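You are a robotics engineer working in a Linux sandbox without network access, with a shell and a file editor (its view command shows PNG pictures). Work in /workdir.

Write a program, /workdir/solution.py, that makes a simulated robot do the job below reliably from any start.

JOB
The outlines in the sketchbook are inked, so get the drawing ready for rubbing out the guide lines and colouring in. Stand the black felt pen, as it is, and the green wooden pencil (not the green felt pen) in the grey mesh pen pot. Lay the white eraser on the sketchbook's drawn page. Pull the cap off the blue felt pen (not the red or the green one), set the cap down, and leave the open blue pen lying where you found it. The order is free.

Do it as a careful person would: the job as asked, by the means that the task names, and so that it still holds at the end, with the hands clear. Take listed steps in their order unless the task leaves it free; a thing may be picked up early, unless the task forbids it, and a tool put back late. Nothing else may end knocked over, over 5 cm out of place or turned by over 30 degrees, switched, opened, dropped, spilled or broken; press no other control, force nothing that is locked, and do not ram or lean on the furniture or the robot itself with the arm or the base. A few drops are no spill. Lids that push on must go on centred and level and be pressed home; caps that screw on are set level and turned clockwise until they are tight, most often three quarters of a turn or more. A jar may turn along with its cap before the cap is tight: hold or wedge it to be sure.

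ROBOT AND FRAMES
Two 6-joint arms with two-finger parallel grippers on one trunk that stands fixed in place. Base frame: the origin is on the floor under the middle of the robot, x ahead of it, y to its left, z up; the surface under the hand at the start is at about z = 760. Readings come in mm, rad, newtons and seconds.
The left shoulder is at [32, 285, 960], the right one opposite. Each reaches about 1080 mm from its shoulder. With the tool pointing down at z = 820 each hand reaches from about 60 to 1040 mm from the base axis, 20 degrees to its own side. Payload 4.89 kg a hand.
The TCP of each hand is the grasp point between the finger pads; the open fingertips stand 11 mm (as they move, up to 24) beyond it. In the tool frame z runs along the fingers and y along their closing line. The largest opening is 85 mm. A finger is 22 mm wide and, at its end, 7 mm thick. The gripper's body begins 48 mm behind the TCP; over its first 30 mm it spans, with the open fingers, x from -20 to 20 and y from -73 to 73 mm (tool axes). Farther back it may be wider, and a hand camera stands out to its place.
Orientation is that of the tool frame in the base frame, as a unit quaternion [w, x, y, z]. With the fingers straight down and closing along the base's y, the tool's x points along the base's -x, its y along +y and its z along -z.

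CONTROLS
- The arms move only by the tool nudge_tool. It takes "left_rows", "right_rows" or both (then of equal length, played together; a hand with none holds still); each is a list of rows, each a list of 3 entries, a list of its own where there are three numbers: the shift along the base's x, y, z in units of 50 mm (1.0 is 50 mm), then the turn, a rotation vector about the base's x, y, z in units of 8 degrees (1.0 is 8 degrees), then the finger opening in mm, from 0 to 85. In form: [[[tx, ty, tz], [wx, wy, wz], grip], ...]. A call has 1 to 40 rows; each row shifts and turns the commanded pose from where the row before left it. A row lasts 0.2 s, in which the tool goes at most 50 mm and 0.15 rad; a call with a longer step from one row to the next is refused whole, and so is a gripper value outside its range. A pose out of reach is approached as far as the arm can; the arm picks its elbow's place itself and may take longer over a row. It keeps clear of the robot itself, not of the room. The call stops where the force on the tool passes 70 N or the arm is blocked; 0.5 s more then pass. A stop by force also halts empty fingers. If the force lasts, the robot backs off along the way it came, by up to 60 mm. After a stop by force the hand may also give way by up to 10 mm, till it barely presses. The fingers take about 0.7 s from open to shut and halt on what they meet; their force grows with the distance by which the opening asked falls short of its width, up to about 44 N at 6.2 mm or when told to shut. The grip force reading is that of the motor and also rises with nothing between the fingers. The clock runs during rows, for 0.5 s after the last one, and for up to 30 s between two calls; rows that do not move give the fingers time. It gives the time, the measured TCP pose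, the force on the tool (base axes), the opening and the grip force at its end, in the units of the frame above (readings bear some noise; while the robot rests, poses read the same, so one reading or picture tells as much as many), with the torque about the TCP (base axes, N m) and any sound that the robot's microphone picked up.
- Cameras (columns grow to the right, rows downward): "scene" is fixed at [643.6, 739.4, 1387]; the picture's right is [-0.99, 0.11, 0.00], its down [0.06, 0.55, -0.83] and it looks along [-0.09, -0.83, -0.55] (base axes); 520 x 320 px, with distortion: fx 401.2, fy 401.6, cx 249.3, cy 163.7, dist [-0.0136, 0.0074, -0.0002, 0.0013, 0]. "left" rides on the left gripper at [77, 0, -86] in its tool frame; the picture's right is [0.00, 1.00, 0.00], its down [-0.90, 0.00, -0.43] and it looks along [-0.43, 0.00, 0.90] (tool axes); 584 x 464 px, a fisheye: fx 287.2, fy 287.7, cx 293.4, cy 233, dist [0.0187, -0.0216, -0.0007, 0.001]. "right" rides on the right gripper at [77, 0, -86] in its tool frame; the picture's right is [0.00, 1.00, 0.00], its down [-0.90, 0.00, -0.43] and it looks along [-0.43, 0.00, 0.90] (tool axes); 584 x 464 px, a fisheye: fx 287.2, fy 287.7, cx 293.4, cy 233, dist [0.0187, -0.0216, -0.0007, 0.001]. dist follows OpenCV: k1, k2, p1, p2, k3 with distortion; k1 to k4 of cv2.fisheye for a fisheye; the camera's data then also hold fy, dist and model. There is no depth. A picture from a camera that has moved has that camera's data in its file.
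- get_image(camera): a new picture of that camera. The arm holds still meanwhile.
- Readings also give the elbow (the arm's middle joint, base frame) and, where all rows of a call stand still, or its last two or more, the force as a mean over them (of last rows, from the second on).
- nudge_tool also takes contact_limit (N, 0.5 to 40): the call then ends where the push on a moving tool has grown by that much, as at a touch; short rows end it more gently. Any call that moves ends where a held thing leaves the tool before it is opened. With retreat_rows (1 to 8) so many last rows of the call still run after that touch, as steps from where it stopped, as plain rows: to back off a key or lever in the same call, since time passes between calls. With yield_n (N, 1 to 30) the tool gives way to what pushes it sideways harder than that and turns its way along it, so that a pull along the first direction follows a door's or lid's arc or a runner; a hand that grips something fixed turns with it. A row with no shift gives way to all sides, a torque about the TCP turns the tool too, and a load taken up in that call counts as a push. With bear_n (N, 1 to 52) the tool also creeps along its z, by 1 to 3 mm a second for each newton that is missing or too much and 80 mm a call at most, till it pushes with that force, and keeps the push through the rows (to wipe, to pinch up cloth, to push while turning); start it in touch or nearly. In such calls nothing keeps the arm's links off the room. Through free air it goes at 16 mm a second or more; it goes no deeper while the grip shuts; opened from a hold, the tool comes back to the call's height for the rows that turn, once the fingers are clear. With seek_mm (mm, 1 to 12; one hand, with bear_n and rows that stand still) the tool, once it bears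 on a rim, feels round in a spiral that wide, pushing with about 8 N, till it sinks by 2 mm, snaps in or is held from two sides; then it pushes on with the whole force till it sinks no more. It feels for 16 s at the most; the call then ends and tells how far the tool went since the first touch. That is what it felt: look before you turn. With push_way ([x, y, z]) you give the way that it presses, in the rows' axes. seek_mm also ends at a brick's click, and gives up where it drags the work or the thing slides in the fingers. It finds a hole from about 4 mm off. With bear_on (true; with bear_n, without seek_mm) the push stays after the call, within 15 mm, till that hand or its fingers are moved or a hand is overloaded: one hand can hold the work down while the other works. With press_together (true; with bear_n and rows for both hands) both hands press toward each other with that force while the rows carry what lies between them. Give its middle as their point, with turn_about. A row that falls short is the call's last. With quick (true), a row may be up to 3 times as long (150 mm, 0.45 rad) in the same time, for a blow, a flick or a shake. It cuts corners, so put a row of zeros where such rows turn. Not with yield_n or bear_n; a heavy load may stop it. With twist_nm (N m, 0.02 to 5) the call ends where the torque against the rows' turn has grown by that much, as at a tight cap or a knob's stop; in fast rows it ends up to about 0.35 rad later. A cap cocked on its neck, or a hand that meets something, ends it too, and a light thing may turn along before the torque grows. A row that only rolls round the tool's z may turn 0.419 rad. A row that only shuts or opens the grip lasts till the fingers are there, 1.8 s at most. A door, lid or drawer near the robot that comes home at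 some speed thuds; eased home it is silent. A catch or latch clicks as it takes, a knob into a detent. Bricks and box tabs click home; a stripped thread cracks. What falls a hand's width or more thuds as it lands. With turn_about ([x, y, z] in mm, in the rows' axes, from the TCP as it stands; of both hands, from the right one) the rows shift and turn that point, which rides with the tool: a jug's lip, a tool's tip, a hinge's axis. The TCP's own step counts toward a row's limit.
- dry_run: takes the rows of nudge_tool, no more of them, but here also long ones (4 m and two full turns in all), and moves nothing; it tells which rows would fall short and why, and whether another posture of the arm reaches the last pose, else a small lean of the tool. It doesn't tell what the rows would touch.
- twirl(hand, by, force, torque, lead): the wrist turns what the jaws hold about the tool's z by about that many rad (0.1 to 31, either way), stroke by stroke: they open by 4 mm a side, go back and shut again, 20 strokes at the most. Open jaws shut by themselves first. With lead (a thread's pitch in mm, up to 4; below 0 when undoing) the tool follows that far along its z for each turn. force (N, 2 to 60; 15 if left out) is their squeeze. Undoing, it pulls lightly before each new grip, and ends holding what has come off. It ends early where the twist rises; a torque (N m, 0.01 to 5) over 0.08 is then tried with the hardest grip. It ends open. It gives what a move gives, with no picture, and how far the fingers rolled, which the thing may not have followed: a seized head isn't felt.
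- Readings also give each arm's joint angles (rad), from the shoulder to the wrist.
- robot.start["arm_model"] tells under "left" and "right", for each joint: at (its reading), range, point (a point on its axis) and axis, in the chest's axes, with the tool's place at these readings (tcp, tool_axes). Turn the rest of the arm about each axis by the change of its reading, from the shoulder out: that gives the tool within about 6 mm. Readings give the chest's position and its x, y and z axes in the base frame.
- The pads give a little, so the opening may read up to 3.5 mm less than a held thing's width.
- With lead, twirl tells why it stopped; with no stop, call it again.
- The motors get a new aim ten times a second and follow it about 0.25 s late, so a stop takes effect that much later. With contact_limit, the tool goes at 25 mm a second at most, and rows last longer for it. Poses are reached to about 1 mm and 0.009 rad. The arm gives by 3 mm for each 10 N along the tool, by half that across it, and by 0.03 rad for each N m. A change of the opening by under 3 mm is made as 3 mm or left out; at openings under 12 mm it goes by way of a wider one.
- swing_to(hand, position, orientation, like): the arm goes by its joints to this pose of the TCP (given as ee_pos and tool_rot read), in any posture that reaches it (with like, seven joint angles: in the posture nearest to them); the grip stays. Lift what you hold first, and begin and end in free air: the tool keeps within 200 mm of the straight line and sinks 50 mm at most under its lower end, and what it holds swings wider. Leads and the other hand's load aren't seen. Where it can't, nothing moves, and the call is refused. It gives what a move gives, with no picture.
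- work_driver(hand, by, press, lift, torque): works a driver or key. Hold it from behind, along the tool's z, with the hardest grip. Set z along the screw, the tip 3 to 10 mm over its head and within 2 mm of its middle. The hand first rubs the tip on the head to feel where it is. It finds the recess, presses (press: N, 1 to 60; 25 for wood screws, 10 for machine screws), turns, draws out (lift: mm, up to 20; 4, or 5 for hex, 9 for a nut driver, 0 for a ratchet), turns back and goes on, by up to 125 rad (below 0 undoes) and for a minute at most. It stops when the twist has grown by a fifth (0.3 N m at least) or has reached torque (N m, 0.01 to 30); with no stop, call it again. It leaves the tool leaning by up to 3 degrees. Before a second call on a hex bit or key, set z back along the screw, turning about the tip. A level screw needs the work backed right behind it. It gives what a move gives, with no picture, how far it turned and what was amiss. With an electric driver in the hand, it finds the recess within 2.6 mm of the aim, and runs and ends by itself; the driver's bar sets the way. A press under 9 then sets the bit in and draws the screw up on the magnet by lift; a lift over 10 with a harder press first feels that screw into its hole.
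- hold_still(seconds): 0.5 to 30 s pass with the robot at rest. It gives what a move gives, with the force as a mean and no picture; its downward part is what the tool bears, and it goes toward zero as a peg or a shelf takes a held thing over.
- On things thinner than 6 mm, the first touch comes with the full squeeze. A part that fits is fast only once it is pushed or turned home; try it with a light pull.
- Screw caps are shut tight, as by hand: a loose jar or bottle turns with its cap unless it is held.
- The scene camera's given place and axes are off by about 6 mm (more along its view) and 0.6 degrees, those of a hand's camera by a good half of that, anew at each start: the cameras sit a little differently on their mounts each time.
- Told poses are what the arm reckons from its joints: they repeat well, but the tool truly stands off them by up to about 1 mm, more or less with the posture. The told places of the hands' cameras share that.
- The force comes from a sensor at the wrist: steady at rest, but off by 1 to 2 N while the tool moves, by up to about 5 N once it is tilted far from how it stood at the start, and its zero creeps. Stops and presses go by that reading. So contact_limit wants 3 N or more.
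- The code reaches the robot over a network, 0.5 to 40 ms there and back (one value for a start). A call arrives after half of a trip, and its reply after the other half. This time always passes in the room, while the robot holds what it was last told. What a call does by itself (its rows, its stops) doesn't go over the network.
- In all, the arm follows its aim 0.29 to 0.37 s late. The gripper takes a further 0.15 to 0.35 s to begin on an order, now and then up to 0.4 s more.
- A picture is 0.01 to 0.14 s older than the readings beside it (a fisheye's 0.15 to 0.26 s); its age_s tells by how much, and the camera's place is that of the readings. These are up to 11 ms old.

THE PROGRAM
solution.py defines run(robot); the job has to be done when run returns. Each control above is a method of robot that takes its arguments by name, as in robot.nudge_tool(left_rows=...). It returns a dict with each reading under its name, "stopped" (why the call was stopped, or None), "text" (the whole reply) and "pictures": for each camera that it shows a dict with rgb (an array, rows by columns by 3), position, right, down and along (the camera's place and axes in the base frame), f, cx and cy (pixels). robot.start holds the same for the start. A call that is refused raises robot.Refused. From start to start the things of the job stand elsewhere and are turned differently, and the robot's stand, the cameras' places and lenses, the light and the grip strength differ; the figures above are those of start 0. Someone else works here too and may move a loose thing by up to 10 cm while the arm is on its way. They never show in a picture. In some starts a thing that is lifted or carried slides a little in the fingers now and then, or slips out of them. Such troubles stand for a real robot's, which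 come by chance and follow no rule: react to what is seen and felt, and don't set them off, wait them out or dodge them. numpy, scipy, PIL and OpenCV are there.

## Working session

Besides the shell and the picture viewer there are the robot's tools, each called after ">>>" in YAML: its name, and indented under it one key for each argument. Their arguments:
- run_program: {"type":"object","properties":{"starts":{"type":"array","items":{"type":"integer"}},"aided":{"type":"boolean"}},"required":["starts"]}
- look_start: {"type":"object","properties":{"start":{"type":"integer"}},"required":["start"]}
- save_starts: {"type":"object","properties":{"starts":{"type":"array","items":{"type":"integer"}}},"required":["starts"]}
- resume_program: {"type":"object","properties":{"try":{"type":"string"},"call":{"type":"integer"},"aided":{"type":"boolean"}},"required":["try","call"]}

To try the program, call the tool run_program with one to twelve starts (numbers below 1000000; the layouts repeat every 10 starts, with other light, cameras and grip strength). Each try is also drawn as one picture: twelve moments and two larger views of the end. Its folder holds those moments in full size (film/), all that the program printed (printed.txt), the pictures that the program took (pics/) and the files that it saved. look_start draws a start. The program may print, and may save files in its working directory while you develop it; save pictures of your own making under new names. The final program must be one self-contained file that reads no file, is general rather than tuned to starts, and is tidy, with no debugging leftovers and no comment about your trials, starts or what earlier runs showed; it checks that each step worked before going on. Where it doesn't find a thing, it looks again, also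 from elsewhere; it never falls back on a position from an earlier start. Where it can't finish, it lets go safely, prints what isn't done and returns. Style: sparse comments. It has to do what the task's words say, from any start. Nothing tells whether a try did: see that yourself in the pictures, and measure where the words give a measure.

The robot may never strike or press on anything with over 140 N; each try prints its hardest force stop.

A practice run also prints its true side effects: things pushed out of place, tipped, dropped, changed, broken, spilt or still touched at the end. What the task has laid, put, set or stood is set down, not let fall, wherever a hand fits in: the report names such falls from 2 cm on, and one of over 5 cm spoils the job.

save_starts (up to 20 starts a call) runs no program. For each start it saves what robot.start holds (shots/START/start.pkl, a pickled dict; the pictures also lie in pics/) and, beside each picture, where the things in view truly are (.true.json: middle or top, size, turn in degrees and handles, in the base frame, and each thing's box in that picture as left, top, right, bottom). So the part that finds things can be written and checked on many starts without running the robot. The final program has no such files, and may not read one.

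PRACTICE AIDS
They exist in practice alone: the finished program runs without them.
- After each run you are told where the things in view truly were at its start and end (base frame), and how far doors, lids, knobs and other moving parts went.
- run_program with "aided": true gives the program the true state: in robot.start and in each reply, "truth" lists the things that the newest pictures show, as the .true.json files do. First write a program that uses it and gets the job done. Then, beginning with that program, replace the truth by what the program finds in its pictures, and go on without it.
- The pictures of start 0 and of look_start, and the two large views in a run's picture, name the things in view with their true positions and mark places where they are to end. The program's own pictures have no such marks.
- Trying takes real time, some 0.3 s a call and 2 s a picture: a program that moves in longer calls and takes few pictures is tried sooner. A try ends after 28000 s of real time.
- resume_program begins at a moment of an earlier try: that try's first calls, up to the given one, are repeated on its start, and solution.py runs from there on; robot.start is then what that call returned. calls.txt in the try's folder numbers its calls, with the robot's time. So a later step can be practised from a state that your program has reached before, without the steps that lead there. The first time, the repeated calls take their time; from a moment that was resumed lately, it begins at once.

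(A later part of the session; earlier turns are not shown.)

View /workdir/tmp/m.png

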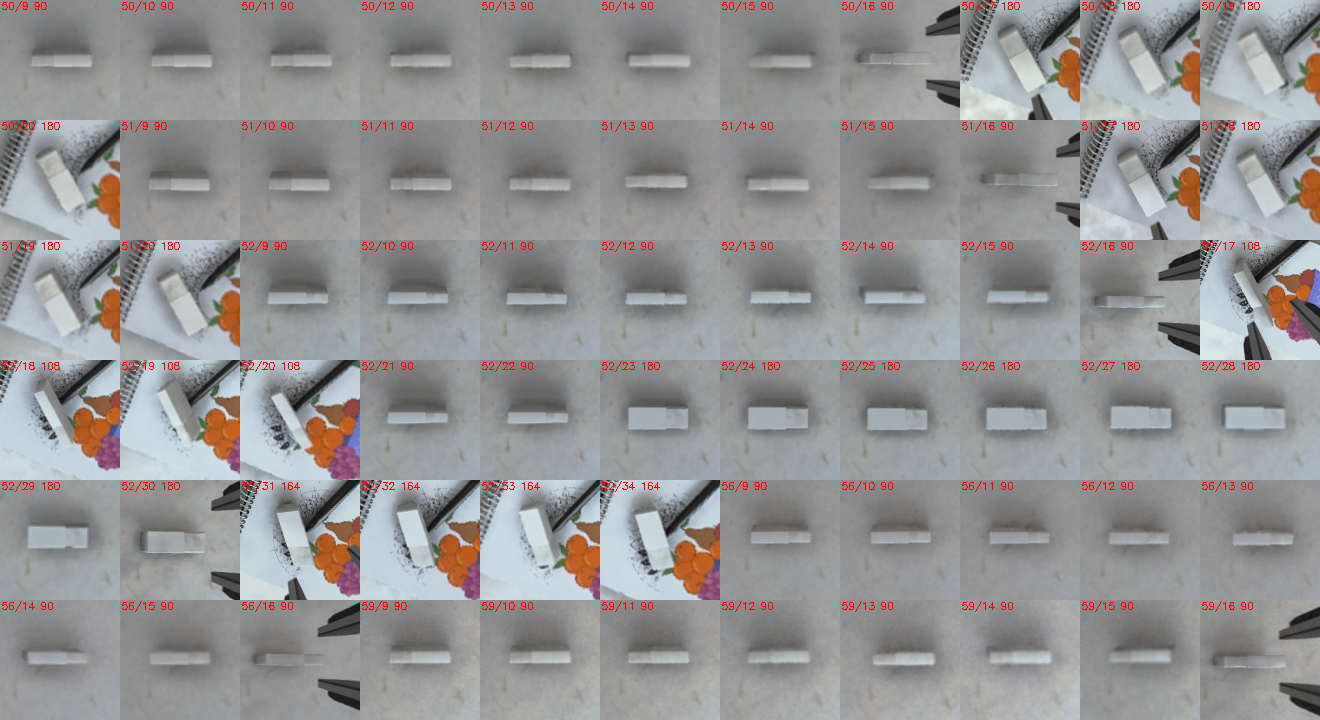

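```bash
cd /workdir && wc -l src/*.py && cat src/p1_geom.py
```

```text
   95 src/dev.py
   22 src/fault.py
  226 src/p1_geom.py
  302 src/p2_vision.py
  255 src/p3_motion.py
  253 src/p4_plan.py
  354 src/p5_job.py
   45 src/roll.py
 1552 total
"""Tidy the drawing desk: uncap the blue pen, stand the black pen and the pencil in the pot,
and lay the eraser on the sketchbook's page. Lengths are in mm, angles in degrees."""
from dataclasses import dataclass, replace
from functools import cached_property, lru_cache, partial
from itertools import product

import cv2
import numpy as np
from scipy.spatial.distance import cdist
from scipy.spatial.transform import Rotation

HANDS = ("left", "right")
UP = np.array([0.0, 0.0, 1.0])
TABLE = 760.0
PAGE = TABLE + 16.0
PAGE_HALF = np.array([105.0, 74.0])
POT_RADIUS, POT_FLOOR, POT_RIM = 40.0, TABLE + 4.0, TABLE + 98.0
DESK = (380, 1260, -700, 740)  # x and y range of all that is looked at

BLUE, OPEN_BLUE, CAP = "blue pen", "open blue pen", "cap"
BLACK, PENCIL, ERASER, POT, BOOK = "black pen", "pencil", "eraser", "pot", "sketchbook"
# Rear end, front end, width and height of the things that get handled.
SIZE = {BLUE: (-71.5, 89.5, 9.0, 9.6), OPEN_BLUE: (-71.5, 71.5, 9.0, 9.0),
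        CAP: (-22.5, 22.5, 13.0, 11.0), BLACK: (-71.5, 71.5, 9.0, 9.0),
        PENCIL: (-85.0, 85.0, 7.0, 7.0), ERASER: (-31.0, 31.0, 22.0, 12.0)}
CAP_AT = 67.0  # the cap's middle along the shut pen


class Trouble(Exception):
    """A step went wrong and has to be looked at again."""


# ---------------------------------------------------------------- geometry

def other(hand):
    return HANDS[hand == "left"]


def forms(kind):
    return (BLUE, OPEN_BLUE) if kind in (BLUE, OPEN_BLUE) else (kind,)


def half_height(kind):
    return SIZE[kind][3] / 2 if kind in SIZE else 0.0


def wrap(angle):
    return (angle + 180.0) % 360.0 - 180.0


def towards(angle):
    a = np.radians(angle)
    return np.array([np.cos(a), np.sin(a), 0.0])


def bearing(v):
    return np.degrees(np.arctan2(v[1], v[0]))


def norm(v):
    return np.linalg.norm(v, axis=-1)


def beads(a, b, radius, spacing=8.0):
    """Spheres (x, y, z, radius) along a line."""
    line = np.linspace(a, b, int(norm(np.subtract(b, a)) / spacing) + 2)
    return np.column_stack([line, np.full(len(line), radius)])


def gap(a, b):
    """The least distance between two sets of spheres."""
    if not len(a) or not len(b):
        return np.inf
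    return (cdist(a[:, :3], b[:, :3]) - a[:, 3:] - b[:, 3]).min()


def joined(sets):
    return np.vstack([np.empty((0, 4)), *sets])


@dataclass(eq=False)
class Pose:
    """A tool pose with a level closing line. The camera trails the heading, and a positive
    lean swings the fingers towards it."""
    at: np.ndarray
    heading: float
    lean: float = 0.0

    @cached_property
    def axes(self):
        ahead, c, s = towards(self.heading), np.cos(np.radians(self.lean)), np.sin(np.radians(self.lean))
        return np.array([-c * ahead - s * UP, towards(self.heading + 90), s * ahead - c * UP]).T

    def moved(self, shift):
        return replace(self, at=self.at + shift)

    def backed(self, distance):
        return self.moved(-distance * self.axes[:, 2])

    def world(self, points):
        out = np.array(points, float)
        out[..., :3] = out[..., :3] @ self.axes.T + self.at
        return out

    def local(self, points):
        out = np.array(points, float)
        out[..., :3] = (out[..., :3] - self.at) @ self.axes
        return out


@dataclass(eq=False)
class Thing:
    """Something lying level; `at` is its middle and `angle` points to its front end."""
    kind: str
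    at: np.ndarray
    angle: float = 0.0
    score: float = 1.0

    def point(self, along, across=0.0):
        return self.at + along * towards(self.angle) + across * towards(self.angle + 90)

    def offset(self, point):
        shift = np.asarray(point)[..., :2] - self.at[:2]
        return shift @ np.array([towards(self.angle)[:2], towards(self.angle + 90)[:2]]).T

    @property
    def ends(self):
        return np.array([self.point(s) for s in SIZE[self.kind][:2]])

    @cached_property
    def spheres(self):
        if self.kind == POT:
            return np.array([(*(self.at + 33 * towards(a) + z * UP), 9)
                             for a in range(0, 360, 24) for z in np.linspace(10, POT_RIM - TABLE - 7, 6)])
        if self.kind == BOOK:
            return np.vstack([beads(self.point(-105, y) - 8 * UP, self.point(100, y) - 8 * UP, 8, 16)
                              for y in np.linspace(-68, 68, 9)])
        rear, front, width, height = SIZE[self.kind]
        r, side = height / 2, (width - height) / 2
        return np.vstack([beads(self.point(rear + r, y), self.point(front - r, y), r)
                          for y in ((-side, side) if side > 0.5 else (0.0,))])


def fingertip(opening):
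    """How far the fingertips stand beyond the TCP; they swing out on a parallelogram."""
    return np.sqrt(57.5 ** 2 - (opening / 2 - 5.5) ** 2) - 34.0


def finger_drop(opening, lean):
    """How far the lowest corner of the fingers lies under the TCP."""
    return fingertip(opening) * np.cos(np.radians(lean)) + 11 * abs(np.sin(np.radians(lean)))


PADS = 12
CAMERA = np.array([77.0, 0.0, -86.0])


@lru_cache(None)
def hand_shape(opening):
    """The gripper as spheres in the tool frame, the finger pads first."""
    half, tip = opening / 2, fingertip(opening)
    pads, links = [], []
    for s, x in product((-1, 1), repeat=2):
        pads += [(7 * x, s * (half + 4), tip - 4, 4), (6 * x, s * (half + 5), tip - 15, 6),
                 (5 * x, s * (half + 6), tip - 28, 7)]
        links += [(9 * x, s * (half / 2 + 12), tip - 66, 12)]
    for s in (-1, 1):
        knuckle = np.array([0, s * (half + 25), tip - 50])
        crank = np.array([0, s * (55 + opening / 12), -63 - opening * 0.28])
        links += [(0, s * (half + 11), tip - 44, 14), (*knuckle, 11), (*(knuckle + crank) / 2, 11),
                  (*crank, 11), (0, s * 40, -78, 14), (0, s * 15, -70, 24),
                  (-42, s * 12, -88, 18), (-42, s * 12, -112, 18)]
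    body = [(0, 0, z, 41) for z in range(-110, -280, -32)]
    return np.array(pads + links + body + [(83, 0, -98, 24), (52, 0, -118, 12)], float)


class Arm:
    """Closed-form kinematics of one arm in its elbow-up posture."""

    def __init__(self, model, chest):
        point, axis = np.array(model["point"]) + chest, np.array(model["axis"])
        pitch_axis = axis[1] * np.sign(np.cross(point[5] - point[0], axis[1])[2])
        flat = point - np.outer((point - point[0]) @ pitch_axis, pitch_axis)
        self.base = point[0]
        self.side = (point[5] - point[0]) @ pitch_axis
        self.upper, self.fore = norm(flat[3] - flat[1]), norm(flat[4] - flat[3])
        self.wrist = abs((point[6] - point[5]) @ axis[5])
        self.tool = abs((np.array(model["tcp"]) + chest - point[5]) @ axis[6])
        self.roll_limit = np.degrees(model["range"][6][1]) - 8

    def azimuth(self, pose):
        to_wrist = pose.backed(self.tool).at - self.base
        return bearing(to_wrist) - np.degrees(np.arcsin(self.side / max(norm(to_wrist[:2]), 200)))

    def unwrapped(self, pose):
        """The heading, counted so that blending two of them never winds up the wrist."""
        azimuth = self.azimuth(pose)
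        return azimuth + wrap(pose.heading - azimuth)

    def links(self, pose, slack=10.0):
        """The forearm and wrist as spheres, or None where the pose is out of reach."""
        (x, y, z), azimuth = pose.axes.T, self.azimuth(pose)
        ahead, left = towards(azimuth), towards(azimuth + 90)
        link = np.cross(z, left)
        if norm(link) < 0.4:
            return None
        link /= norm(link)
        if abs(np.degrees(np.arctan2(-y @ link, -x @ link))) > self.roll_limit:
            return None
        centre = pose.at - self.tool * z
        bend = centre - self.wrist * link
        end = bend - self.side * left
        out, up = (end - self.base) @ ahead, end[2] - self.base[2]
        span = np.hypot(out, up)
        if not 260 < span < self.upper + self.fore - slack:
            return None
        rise = np.arctan2(up, out) + np.arccos(
            min(1.0, (self.upper ** 2 + span ** 2 - self.fore ** 2) / (2 * self.upper * span)))
        elbow = self.base + self.upper * (np.cos(rise) * ahead + np.sin(rise) * UP)
        if link @ (end - elbow) < -0.2 * self.fore:
            return None
        stub = np.sign(self.side) * 25 * left
        return np.vstack([beads(elbow, end, 48, 50), beads(end - stub, bend, 46, 40),
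                          beads(bend - 25 * link, centre, 44, 40)])
```

```bash
cd /workdir && cat src/p2_vision.py
```

```text
# ---------------------------------------------------------------- vision

# Weights on log red, green and blue.
LIGHT = np.array([1, 1, 1]) / 3
BLUENESS = np.array([-0.6, -0.4, 1.0])
GREENNESS = np.array([-0.7, 1.0, -0.3])
TINT = np.zeros(3)  # stands for any hue


def channel(colours, weights):
    return (colours @ weights if weights.any() else np.ptp(colours, axis=-1)).astype(np.float32)


class View:
    """One picture of a hand's camera, in log colours against their median, without the robot."""

    def __init__(self, picture, robot_spheres=()):
        self.camera = picture
        self.eye = np.array(picture["position"], float)
        self.axes = np.array([picture["right"], picture["down"], picture["along"]], float)
        self.image = np.log(picture["rgb"].astype(np.float32) + 6.0)
        self.hidden = np.ones(self.image.shape[:2], np.uint8)
        cv2.circle(self.hidden, (int(picture["cx"]), int(picture["cy"])), int(1.06 * picture["f"]), 0, -1)
        for *centre, radius in robot_spheres:
            ray = np.array(centre) - self.eye
            if norm(ray) > radius + 30 and ray @ self.axes[2] > 0:
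                size = 1.1 * picture["f"] * np.arcsin(min(1.0, (radius + 4) / norm(ray)))
                cv2.circle(self.hidden, self.project(np.array(centre)).astype(int).tolist(), int(size), 1, -1)
        self.image -= np.median(self.image[::4, ::4][self.hidden[::4, ::4] == 0], axis=0)
        self.masked = np.where(self.hidden[..., None], np.float32(np.nan), self.image)

    def project(self, points):
        x, y, z = np.moveaxis((points - self.eye) @ self.axes.T, -1, 0)
        r = np.hypot(x, y) + 1e-9
        theta = np.minimum(np.arctan2(r, z), 1.6)
        scale = theta * (1 + theta ** 2 * np.polyval(self.camera["dist"][3::-1], theta ** 2)) / r
        return np.stack([self.camera["cx"] + self.camera["f"] * scale * x,
                         self.camera["cy"] + self.camera["fy"] * scale * y], -1)

    def sample(self, points):
        """Log colours at a 2-D array of points; NaN where they can't be seen."""
        pixels = self.project(points).astype(np.float32)
        return cv2.remap(self.masked, pixels, None, cv2.INTER_LINEAR, borderValue=(np.nan,) * 3)

    def plan(self, box, z, step=1):
        """The picture as a map of the level plane at height z, indexed [x, y]."""
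        x, y = np.meshgrid(np.arange(*box[:2], step), np.arange(*box[2:], step), indexing="ij")
        image = self.sample(np.dstack([x, y, np.full(x.shape, z)]))
        image[np.hypot(x - self.eye[0], y - self.eye[1]) > 2.6 * (self.eye[2] - z)] = np.nan
        return image

    def box(self, near=None, reach=0):
        centre = self.eye if near is None else near
        reach = reach or 1.6 * (self.eye[2] - TABLE)
        x, y = (np.clip([centre[i] - reach, centre[i] + reach], *DESK[2 * i:2 * i + 2]) for i in (0, 1))
        return tuple(int(v) for v in (x[0], max(x[1], x[0] + 8), y[0], max(y[1], y[0] + 8)))


def known_mean(values, axis=-1):
    count = np.isfinite(values).sum(axis)
    return np.where(count > 0, np.nansum(values, axis) / np.maximum(count, 1), np.nan)


def morph(image, operation, size):
    filled = np.nan_to_num(image, nan=float(known_mean(image.ravel())))
    kernel = cv2.getStructuringElement(cv2.MORPH_ELLIPSE if size < 10 else cv2.MORPH_RECT, (size, size))
    return cv2.morphologyEx(filled, operation, kernel) + 0 * image


@dataclass(eq=False)
class Mark:
    """A feature of a thing: across `points`, the colour `weights` exceed by about `level` on
    the side against `normals`. With `apart`, the two samples keep that distance. A small
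    feature is widened to `spread`; a `faint` one may show either way round in the hand's shadow."""
    points: np.ndarray
    normals: np.ndarray
    weights: np.ndarray
    level: float
    apart: float = 0.0
    rise: float = 0.0
    spread: int = 1
    faint: bool = False


def edge(a, b, normal, weights, level, count=4, apart=0.0):
    return Mark(np.linspace(a, b, count), np.tile(normal, (count, 1)), weights, level, apart)


def sides(start, stop, half, weights, level, pieces):
    cuts = np.linspace(start, stop, pieces + 1)
    return [edge((a + 3, s * half), (b - 3, s * half), (0, s), weights, level)
            for a, b in zip(cuts, cuts[1:]) for s in (-1, 1)]


def end(x, facing, weights, level, half=1.0, apart=0.0):
    return edge((x, -half), (x, half), (facing, 0), weights, level, 3, apart)


def patch(inside, outside, weights, level):
    shift = np.subtract(outside, inside)
    middle = np.add(inside, outside) / 2
    return Mark(middle[None], shift[None] / norm(shift), weights, level, norm(shift))


def ring(middle, radius, weights, level, apart=0.0, rise=0.0):
    ways = np.array([towards(a)[:2] for a in range(0, 360, 8)])
    return Mark(middle + radius * ways, ways, weights, level, apart, rise)


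def having(*marks, **changes):
    return [replace(mark, **changes) for mark in marks]


DARK_BLUE, DARK_GREEN, PAPER = BLUENESS - LIGHT, GREENNESS - LIGHT / 4, LIGHT + 2 * BLUENESS
BARREL = sides(-52, 44, 4.5, BLUENESS, 0.35, 3) + having(end(-52.5, -1, BLUENESS, 0.35), rise=4)
MARKS = {
    BLUE: BARREL + having(end(44.5, 1, BLUENESS, 0.35, apart=9), patch((38, 0), (56, 0), BLUENESS, 0.35), rise=4)
    + having(patch((87.5, 0), (104, 0), BLUENESS, 0.25), rise=3, spread=9),
    OPEN_BLUE: BARREL + [patch((52, 0), (52, 11), DARK_BLUE, 0.4), patch((40, 0), (87, 0), BLUENESS, 0.35)]
    + having(patch((65, 0), (65, 16), BLUENESS, 0.25), spread=5),
    BLACK: sides(-52, 50, 4.5, -LIGHT, 0.3, 3) + [patch((52, 0), (78, 0), -LIGHT, 0.3)]
    + having(end(-52.5, -1, -LIGHT, 0.4), patch((-45, 0), (-62, 0), -LIGHT, 0.6),
             *(patch((-62, 0), (-62, y), LIGHT, 0.15) for y in (-10, 10)), rise=4),
    PENCIL: sides(-85, 64, 3.5, DARK_GREEN, 0.3, 4)
    + [end(-85, -1, DARK_GREEN, 0.3), end(64, 1, DARK_GREEN, 0.3), patch((68, 0), (68, 10), -BLUENESS, 0.08)],
    ERASER: having(*sides(-30, 30, 11, LIGHT, 0.08, 2), end(-30, -1, LIGHT, 0.08, 7), end(30, 1, LIGHT, 0.08, 7),
                   faint=True)
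    + [edge((-22, 3 * s), (0, 3 * s), (0, s), -LIGHT, 0.1, 8, 6) for s in (-1, 1)],
    POT: [ring(0, 40, -LIGHT, 0.1, rise=POT_RIM - TABLE - 3), ring(0, 40, -LIGHT, 0.1, rise=2),
          ring(0, 40, -LIGHT, 0.2, 40, rise=2)],
    BOOK: [edge((-85, 74 * s), (95, 74 * s), (0, s), PAPER, 0.15, 16) for s in (-1, 1)]
    + [edge((105, -65), (105, 65), (1, 0), PAPER, 0.15, 12), ring((33, -3), 44, TINT, 0.25, 40)],
}
# Points that have no hue, with the most tint that they may show.
GREY = {BLACK: (np.linspace((-45, 0), (45, 0), 12), 0.2), ERASER: (np.linspace((-26, 0), (26, 0), 12), 0.1),
        POT: (ring(0, 20, TINT, 0).points, 0.12)}
# Where in each thing the seed points of the search lie, and the score that counts as found.
SEED_AT = {BOOK: (33.0, -3.0), ERASER: (-11.0, 0.0)}
ENOUGH = {BLUE: 0.6, OPEN_BLUE: 0.8, BLACK: 0.6, PENCIL: 0.6, ERASER: 0.5, POT: 0.55, BOOK: 0.45}
# The colour of a standing pen, its level, and the stretch from the foot over which it shows.
SHAFT = {PENCIL: (GREENNESS, 0.25, 6, 146), BLACK: (-LIGHT - 2 * GREENNESS, 0.7, 22, 132)}


def seed_map(kind, image):
    """Places that might belong to such a thing."""
    if kind in (BLUE, OPEN_BLUE, PENCIL):
        return morph(channel(image, GREENNESS if kind == PENCIL else BLUENESS), cv2.MORPH_TOPHAT, 17) > 0.12
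    if kind == BLACK:
        return morph(channel(image, LIGHT), cv2.MORPH_BLACKHAT, 17) > 0.5
    if kind == ERASER:
        return morph(channel(image, LIGHT), cv2.MORPH_BLACKHAT, 11) > 0.06
    if kind == BOOK:
        return cv2.blur(np.float32(channel(image, TINT) > 0.35), (61, 61)) > 0.45
    return np.ones(image.shape[:2], bool)


class Matcher:
    """Scores placements (x, y, angle) of one kind of thing in one view."""

    def __init__(self, view, kind, box, ground, whole):
        z = ground + half_height(kind) * (2 if kind == ERASER else 1)
        self.kind, self.origin, self.marks, self.whole = kind, np.array(box[::2]), MARKS[kind], whole
        plans = {rise: view.plan(box, z + rise) for rise in {m.rise for m in self.marks}}
        self.eye, self.colours = view.eye, plans[min(plans)]
        if kind == BLACK:  # its glint would split the barrel
            plans = {rise: np.dstack([morph(c, cv2.MORPH_OPEN, 5) for c in cv2.split(plan)])
                     for rise, plan in plans.items()}
        self.plan = plans[min(plans)]
        keys = [(m.rise, m.spread, tuple(m.weights)) for m in self.marks]
        maps = {}
        for rise, spread, weights in set(keys):
            image = cv2.GaussianBlur(channel(plans[rise], np.array(weights)), (3, 3), 0.7)
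            maps[rise, spread, weights] = morph(image, cv2.MORPH_DILATE, spread) if spread > 1 else image
        self.maps = [maps[key] for key in keys]

    def read(self, image, places, points):
        middles = (places[:, :2] - self.origin) @ [1, 1j]
        p = middles[:, None] + np.exp(1j * np.radians(places[:, 2:])) * (points @ [1, 1j])
        return cv2.remap(image, p.imag.astype(np.float32), p.real.astype(np.float32), cv2.INTER_LINEAR,
                         borderValue=(np.nan,) * 3)

    def parts(self, places, apart, softness=1.0):
        """How well each mark shows, and how much of it is hidden."""
        fits, hidden = [], []
        for mark, image in zip(self.marks, self.maps):
            shift = (mark.apart or apart) / 2 * mark.normals
            step = self.read(image, places, mark.points - shift) - self.read(image, places, mark.points + shift)
            hidden.append(np.isnan(step).mean(1))
            if self.kind == POT and mark is self.marks[0]:  # the rim shows only where it is the outline
                step[(self.eye[:2] - places[:, :2]) @ mark.normals.T > POT_RADIUS] = np.nan
            fit = known_mean(np.tanh(step / (mark.level * softness)))
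            fits.append(abs(fit) if mark.faint and not self.whole else fit)
        return np.array(fits).T, np.array(hidden).T

    def score(self, places, apart):
        if len(places) > 20000:
            return np.concatenate([self.score(half, apart) for half in np.array_split(places, 2)])
        fits, hidden = self.parts(places, apart)
        worst = np.sort(np.nan_to_num(fits, nan=1.0), 1)[:, :2].mean(1)
        score = (known_mean(fits) + worst) / 2 - (0.6 * hidden.max(1) if self.whole else 0.2 * hidden.mean(1))
        if self.kind in GREY:
            points, allowed = GREY[self.kind]
            colour = np.nan_to_num(known_mean(self.read(self.colours, places, points), 1))
            score -= 3 * np.maximum(0, channel(colour, TINT) - allowed)
        return np.where(hidden.mean(1) < 0.6, score, -1.0)

    def refine(self, place):
        steps = np.array(list(product((0, -1, 1, -2, 2), repeat=3)), float)
        steps[:, 2] *= self.kind != POT
        for size, apart in ((2.0, 6.0), (1.0, 5.0), (0.5, 3.0), (0.25, 3.0)):
            tries = place + size * steps
            place = tries[np.nan_to_num(self.parts(tries, apart, 3.0)[0], nan=0.2).mean(1).argmax()]
        return place


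def detect(view, kind, ground, near=None, within=0.0, whole=True):
    """The best match for a thing that rests at the height `ground`, anywhere or `within` of `near`."""
    matcher = Matcher(view, kind, view.box(near, within and within + 130), ground, whole)
    if np.isfinite(matcher.plan[..., 0]).sum() < 1000:
        return None
    seeds = np.argwhere(seed_map(kind, matcher.plan)[::3, ::3]) * 3 + matcher.origin
    turn = {POT: 360, ERASER: 10}.get(kind, 4)
    sx, sy = SEED_AT.get(kind, (0.0, 0.0))
    places = np.vstack([np.column_stack([seeds - (sx * towards(a) + sy * towards(a + 90))[:2],
                                         np.full(len(seeds), a)]) for a in range(0, 360, turn)])
    if within:
        places = places[norm(places[:, :2] - near[:2]) <= within]
    if not len(places):
        return None
    scores, fits = matcher.score(places, 7.0), []
    for _ in range(4):
        start = places[scores.argmax()]
        scores[(norm(places[:, :2] - start[:2]) < 8) & (abs(wrap(places[:, 2] - start[2])) < 20)] = -2
        fits.append(matcher.refine(start))
    if kind in SIZE:
        best = fits[matcher.score(np.array(fits), 5.0).argmax()]
        turned = best + np.outer(np.arange(-24, 25), towards(best[2])) + (0, 0, 180)
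        fits.append(matcher.refine(turned[matcher.score(turned, 5.0).argmax()]))
    scores = matcher.score(np.array(fits), 5.0)
    x, y, angle = fits[scores.argmax()]
    return Thing(kind, np.array([x, y, ground + half_height(kind)]), wrap(angle), scores.max())


def still_there(view, thing):
    """How well the thing shows within a few mm of its place, partly hidden as it may be."""
    matcher = Matcher(view, thing.kind, view.box(thing.at, 130), thing.at[2] - half_height(thing.kind), False)
    shifts = np.array(list(product(range(-8, 9, 2), range(-8, 9, 2), (-4, -2, 0, 2, 4))))
    return matcher.score(shifts + (*thing.at[:2], thing.angle), 6.0).max()


def standing_in(view, pot, kind):
    """The score, foot and top of the best match for a pen that leans in the pot."""
    length = SIZE[kind][1] - SIZE[kind][0]
    weights, level, first, last = SHAFT[kind]
    stations = np.linspace(first, last, 20)[:, None]

    def ends(lines):
        foot = pot.at + np.insert(lines[:, :2], 2, POT_FLOOR - TABLE, 1)
        way = pot.at + np.insert(lines[:, 2:], 2, POT_RIM - TABLE, 1) - foot
        return foot, way / norm(way)[:, None]

    def scores(lines, apart):
        foot, way = ends(lines)
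        middle = foot[:, None] + stations * way[:, None]
        across = np.cross(way, foot - view.eye)
        end_on = norm(across) < 0.25 * norm(foot - view.eye)
        across = (across / norm(across)[:, None])[:, None]
        left, right, *inside = (view.sample(middle + y * across) @ weights for y in (-apart, apart, -2.5, 0, 2.5))
        fit = np.tanh((np.max(inside, 0) - np.maximum(left, right)) / level)
        extent = norm(np.diff(view.project(middle[:, [0, -1]]), axis=1)[:, 0])
        score = np.nan_to_num(fit).mean(1) - end_on
        return score, score * extent ** 0.25  # of two lines that fit, the longer one reaches the pen's ends

    disc = [p for p in product(range(-35, 36, 5), repeat=2) if np.hypot(*p) < 36]
    lines = np.array([(*foot, *rim) for foot in disc for rim in disc if np.hypot(*rim) > 20], float)
    lines = lines[np.argsort(-scores(lines, 8.5)[1])[:20]]
    lines = (lines[:, None] + list(product((-2, 0, 2), repeat=4))).reshape(-1, 4)
    fits, merits = scores(lines, 7.0)
    (foot,), (way,) = ends(lines[[merits.argmax()]])
    return fits.max(), np.array([foot, foot + length * way])


def distance_to(mask):
    return cv2.distanceTransform((~mask).astype(np.uint8), cv2.DIST_L2, 5)


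def bare_votes(view, step):
    """A map of the desk: above zero where the view shows the bare table, below where it doesn't."""
    plan = cv2.resize(view.plan(DESK, TABLE, step / 2), None, fx=0.5, fy=0.5, interpolation=cv2.INTER_AREA)
    seen = np.isfinite(plan[..., 0])
    odd = plan @ LIGHT < -0.6
    for weights, level in ((LIGHT, 0.2), (BLUENESS, 0.15), (GREENNESS, 0.1)):
        highest, lowest = (cv2.dilate(np.nan_to_num(s * channel(plan, weights), nan=-9), np.ones((3, 3)))
                           for s in (1, -1))
        odd |= seen & (highest + lowest > level)
    plain = seen & (distance_to(odd) * step > 8)
    _, labels = cv2.connectedComponents(plain.astype(np.uint8), connectivity=4)
    table = plain & (labels == np.bincount(labels[plain], minlength=1).argmax())
    x, y = np.indices(seen.shape) * step + (DESK[::2] - view.eye[:2])[:, None, None]
    return (table * 2.0 - 1.0) * seen * (1 + (x ** 2 + y ** 2) / (view.eye[2] - TABLE) ** 2) ** -2
```

```bash
cd /workdir && cat src/p3_motion.py
```

```text
# ---------------------------------------------------------------- the desk, as far as it is known

CELL = 4
CARRY = TABLE + 34.0  # clears all that lies flat
CLUTTER = TABLE + 55.0  # taken as the height of whatever else stands about


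class Desk:
    def __init__(self):
        self.things, self.standing = {}, {}
        self.cells = np.dstack(np.meshgrid(np.arange(*DESK[:2], CELL), np.arange(*DESK[2:], CELL), indexing="ij"))
        self.votes = np.zeros(self.cells.shape[:2])
        self.explained = np.zeros(self.cells.shape[:2], bool)
        self.space = self.votes.copy()

    def chart(self, view=None):
        if view:
            self.votes += bare_votes(view, CELL)
        clutter = cv2.morphologyEx(((self.votes <= 0) & ~self.explained).astype(np.uint8),
                                   cv2.MORPH_OPEN, np.ones((3, 3)))
        self.space = CELL * distance_to(clutter > 0)

    def forget(self, kind):
        for form in forms(kind):
            self.things.pop(form, None)

    def note(self, thing):
        if thing.kind == POT and self.standing:
            self.standing = {kind: ends + thing.at - self.things[POT].at for kind, ends in self.standing.items()}
        self.forget(thing.kind)
        self.things[thing.kind] = thing
        for x, y, _, radius in thing.spheres:
            self.explained |= norm(self.cells - (x, y)) < radius + (30 if thing.kind == POT else 20)
        self.chart()

    def room(self, points):
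        """The level distance from unknown things."""
        index = np.clip((points[:, :2] - DESK[::2]) / CELL, 0, np.subtract(self.space.shape, 1)).astype(int)
        return self.space[index[:, 0], index[:, 1]]

    def on_page(self, points, margin=0.0):
        book = self.things.get(BOOK)
        return book is not None and (abs(book.offset(points)) < PAGE_HALF - margin).all()

    def ground(self, point):
        return PAGE if self.on_page(point) else TABLE

    def settled(self, thing):
        """The thing as it would lie if it were let go."""
        return replace(thing, at=np.array([*thing.at[:2], self.ground(thing.at) + half_height(thing.kind)]))

    def tall(self):
        pot = [self.things[POT].spheres] if POT in self.things else []
        return joined(pot + [beads(*ends, 7, 12) for ends in self.standing.values()])

    def flat(self, *but):
        return joined(thing.spheres for kind, thing in self.things.items() if kind not in (POT, *but))

    def headroom(self, spheres):
        z, radius = spheres[:, 2], spheres[:, 3]
        over_clutter = np.hypot(self.room(spheres), np.maximum(z - CLUTTER, 0)) - radius - 6
        return min(over_clutter.min(), (z - radius).min() - CARRY)


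# ---------------------------------------------------------------- the robot

@dataclass(eq=False)
class Load:
    """What a hand holds: its two ends and its spheres in the tool frame."""
    kind: str
    ends: np.ndarray
    spheres: np.ndarray
    width: float

    def lying(self, pose):
        rear, front = pose.world(self.ends)
        first, last = SIZE[self.kind][:2]
        return Thing(self.kind, rear + (front - rear) * first / (first - last), bearing(front - rear))


class Rig:
    """Moves the hands along routes that keep clear of the desk's things and of each other."""

    def __init__(self, robot, desk):
        self.robot, self.desk, self.reading = robot, desk, robot.start
        chest = np.array(robot.start["chest position"])
        self.arms = {hand: Arm(robot.start["arm_model"][hand], chest) for hand in HANDS}
        self.opening = {hand: int(min(85, round(self.width(hand)))) for hand in HANDS}
        self.load = dict.fromkeys(HANDS)
        self.pose, self.aim = {}, {}
        for hand in HANDS:
            self.sync(hand)

    def width(self, hand):
        return self.reading[hand + "_grip_width"]

    def sync(self, hand):
        at = np.array(self.reading[hand + "_ee_pos"], float)
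        axes = Rotation.from_quat(np.roll(self.reading[hand + "_tool_rot"], -1)).as_matrix()
        heading = bearing(axes[:, 1]) - 90
        self.aim[hand] = at, axes
        self.pose[hand] = Pose(at, heading, np.degrees(np.arctan2(axes[:, 2] @ towards(heading), -axes[2, 2])))

    def body(self, hand, pose, opening, load=None, slack=10.0):
        """Hand, load and forearm as spheres, or None where the pose is out of reach."""
        links = self.arms[hand].links(pose, slack)
        if links is None:
            return None
        shape = hand_shape(round(load.width) if load else opening)
        return joined([pose.world(joined([shape, load.spheres]) if load else shape), links])

    def occupied(self, hand):
        body = self.body(hand, self.pose[hand], self.opening[hand], self.load[hand], -20)
        return self.pose[hand].world(hand_shape(85)) if body is None else body

    def view(self, hand):
        picture = self.robot.get_image(camera=hand)["pictures"][hand]
        return View(picture, joined([self.pose[hand].world(hand_shape(round(max(self.width(hand), 0)))),
                                     self.occupied(other(hand))]))

    def row(self, hand, pose):
        at, axes = self.aim[hand]
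        turn = Rotation.from_matrix(pose.axes @ axes.T).as_rotvec(degrees=True)
        self.aim[hand], self.pose[hand] = (pose.at, pose.axes), pose
        return [((pose.at - at) / 50).tolist(), (turn / 8).tolist(), float(self.opening[hand])]

    def play(self, hand, path, **options):
        """Runs through the poses, one a row, and tells why the arm stopped early, if it did."""
        for first in range(0, len(path), 40):
            rows = [self.row(hand, pose) for pose in path[first:first + 40]]
            try:
                self.reading = self.robot.nudge_tool(**{hand + "_rows": rows}, **options)
            except self.robot.Refused as refusal:
                self.sync(hand)
                raise Trouble(f"a move was refused: {refusal}")
            if self.reading["stopped"]:
                self.sync(hand)
                break
        self.check_loads()
        return self.reading["stopped"]

    def check_loads(self):
        for hand, load in self.load.items():
            if load and self.width(hand) < load.width / 2:
                self.load[hand] = None
                self.desk.things[load.kind] = self.desk.settled(load.lying(self.pose[hand]))
                raise Trouble(f"the {load.kind} slipped out of the {hand} hand")

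    def numbers(self, hand, pose):
        return np.array([*pose.at, self.arms[hand].unwrapped(pose), pose.lean])

    def paced(self, hand, keys, step, ease=3):
        """Poses for the rows of a path through the keys, with a soft start and end."""
        keys = np.array([self.numbers(hand, pose) for pose in [self.pose[hand], *keys]])
        change = np.diff(keys, axis=0)
        rows = np.maximum(norm(change[:, :3]) / step, norm(change[:, 3:]) / min(7.5, 2 + step / 5)) + 1e-6
        count = int(np.ceil(rows.sum())) + ease - 1
        speed = np.minimum(np.minimum(np.arange(1, count + 1), np.arange(count, 0, -1)), ease)
        times = np.cumsum(speed) / speed.sum() * rows.sum()
        path = np.array([np.interp(times, np.cumsum([0, *rows]), column) for column in keys.T]).T
        return [Pose(p[:3], p[3], p[4]) for p in path]

    def move(self, hand, *keys, step=15.0):
        stopped = self.play(hand, self.paced(hand, keys, step) + [keys[-1]])
        if stopped:
            raise Trouble(f"the {hand} hand was stopped: {stopped}")

    def feel(self, hand, *keys, step=2.5):
        """Creeps on until the hand touches something, and tells whether it did."""
        return bool(self.play(hand, self.paced(hand, keys, step, 1), contact_limit=3))

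    def grip(self, hand, opening):
        if opening != self.opening[hand]:
            self.opening[hand] = opening
            self.play(hand, [self.pose[hand]] * 3)

    def travel(self, hand, goal):
        route = self.route(hand, goal)
        if route is None and not self.load[other(hand)]:
            self.park(other(hand))
            route = self.route(hand, goal)
        if route is None:
            raise Trouble(f"the {hand} hand finds no way")
        self.move(hand, *route, goal, step=25.0 if self.load[hand] else 42.0)
        self.sync(hand)
        if norm(self.pose[hand].at - goal.at) > 4 or abs(wrap(self.pose[hand].heading - goal.heading)) > 3:
            raise Trouble(f"the {hand} hand fell short")

    def rest(self, hand):
        return Pose(np.array([480.0, 450.0 if hand == "left" else -450.0, TABLE + 280]), 0.0)

    def park(self, hand):
        route = self.route(hand, self.rest(hand))
        if route is None:
            raise Trouble(f"the {hand} hand can't get out of the way")
        if norm(self.pose[hand].at - self.rest(hand).at) > 20:
            self.move(hand, *route, self.rest(hand), step=42.0)
            self.sync(hand)

    def route(self, hand, goal):
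        """Key poses of the best way to the goal: low where the hand carries something."""
        start, end = self.numbers(hand, self.pose[hand]), self.numbers(hand, goal)
        aside = towards(bearing(end - start) + 90)
        inward = towards(bearing(self.arms[hand].base - (start + end)[:3] / 2))
        best, least = None, np.inf
        for bend in [0 * aside] + [size * way for size in (70, 140, 240) for way in (-aside, aside, inward)]:
            length = 2 * np.hypot(norm(end[:2] - start[:2]) / 2, norm(bend))
            if length >= least:
                break
            s = np.linspace(0, 1, int(max(length / 25, norm(end[3:] - start[3:]) / 8)) + 2)
            line = start + np.outer(s, end - start)
            line[:, :3] += np.outer(np.sin(np.pi * s), bend)
            if self.load[hand]:
                line[:, 4] = start[4] + (end[4] - start[4]) * s ** 3
                line[:, 2] = min(start[2], end[2])
            else:
                line[:, 2] += np.sin(np.pi * s) * np.clip(TABLE + 150 - line[:, 2], 0, length / 3)
            poses = self.cleared(hand, line, start[2], end[2])
            if poses:
                heights = np.array([pose.at[2] for pose in poses])
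                cost = length + (heights - line[:, 2]).mean() * (length / 40 if self.load[hand] else 1)
                if cost < least:
                    best, least = poses, cost
        return best

    def cleared(self, hand, line, first, last):
        """The line of poses, lifted wherever something is in the way; None if that doesn't help."""
        tall, rival = self.desk.tall(), self.occupied(other(hand))

        def margins(numbers, z):
            pose = Pose(np.array([*numbers[:2], z]), *numbers[3:])
            body = self.body(hand, pose, self.opening[hand], self.load[hand], 3)
            if body is None:
                return np.full(3, -np.inf)
            return np.array([gap(body, tall) - 15, gap(body, rival) - 20, self.desk.headroom(body)])

        # Close to either end, the way may be as tight as that end is.
        share = np.clip(1 - norm(line[:, None, :2] - line[[0, -1], :2]) / 60, 0, 1)
        tight = np.clip([margins(line[0], first), margins(line[-1], last)], -30, 0) - 1
        tight[:, 2] = 0
        allowed = np.minimum(share[:, :1] * tight[0], share[:, 1:] * tight[1])
        heights = []
        for numbers, limit in zip(line, allowed):
            z = next((z for z in np.arange(numbers[2], TABLE + 400, 8) if (margins(numbers, z) >= limit).all()), None)
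            if z is None:
                return None
            heights.append(z)
        heights[0], heights[-1] = max(heights[0], first), max(heights[-1], last)
        apart = np.maximum(abs(np.subtract.outer(*[np.arange(len(line))] * 2)) - 1, 0)
        heights = (np.array(heights) - 22 * apart).max(1)
        if all((margins(numbers, z) >= limit).all() for numbers, z, limit in zip(line, heights, allowed)):
            return [Pose(np.array([*numbers[:2], z]), *numbers[3:]) for numbers, z in zip(line, heights)]
        return None
```

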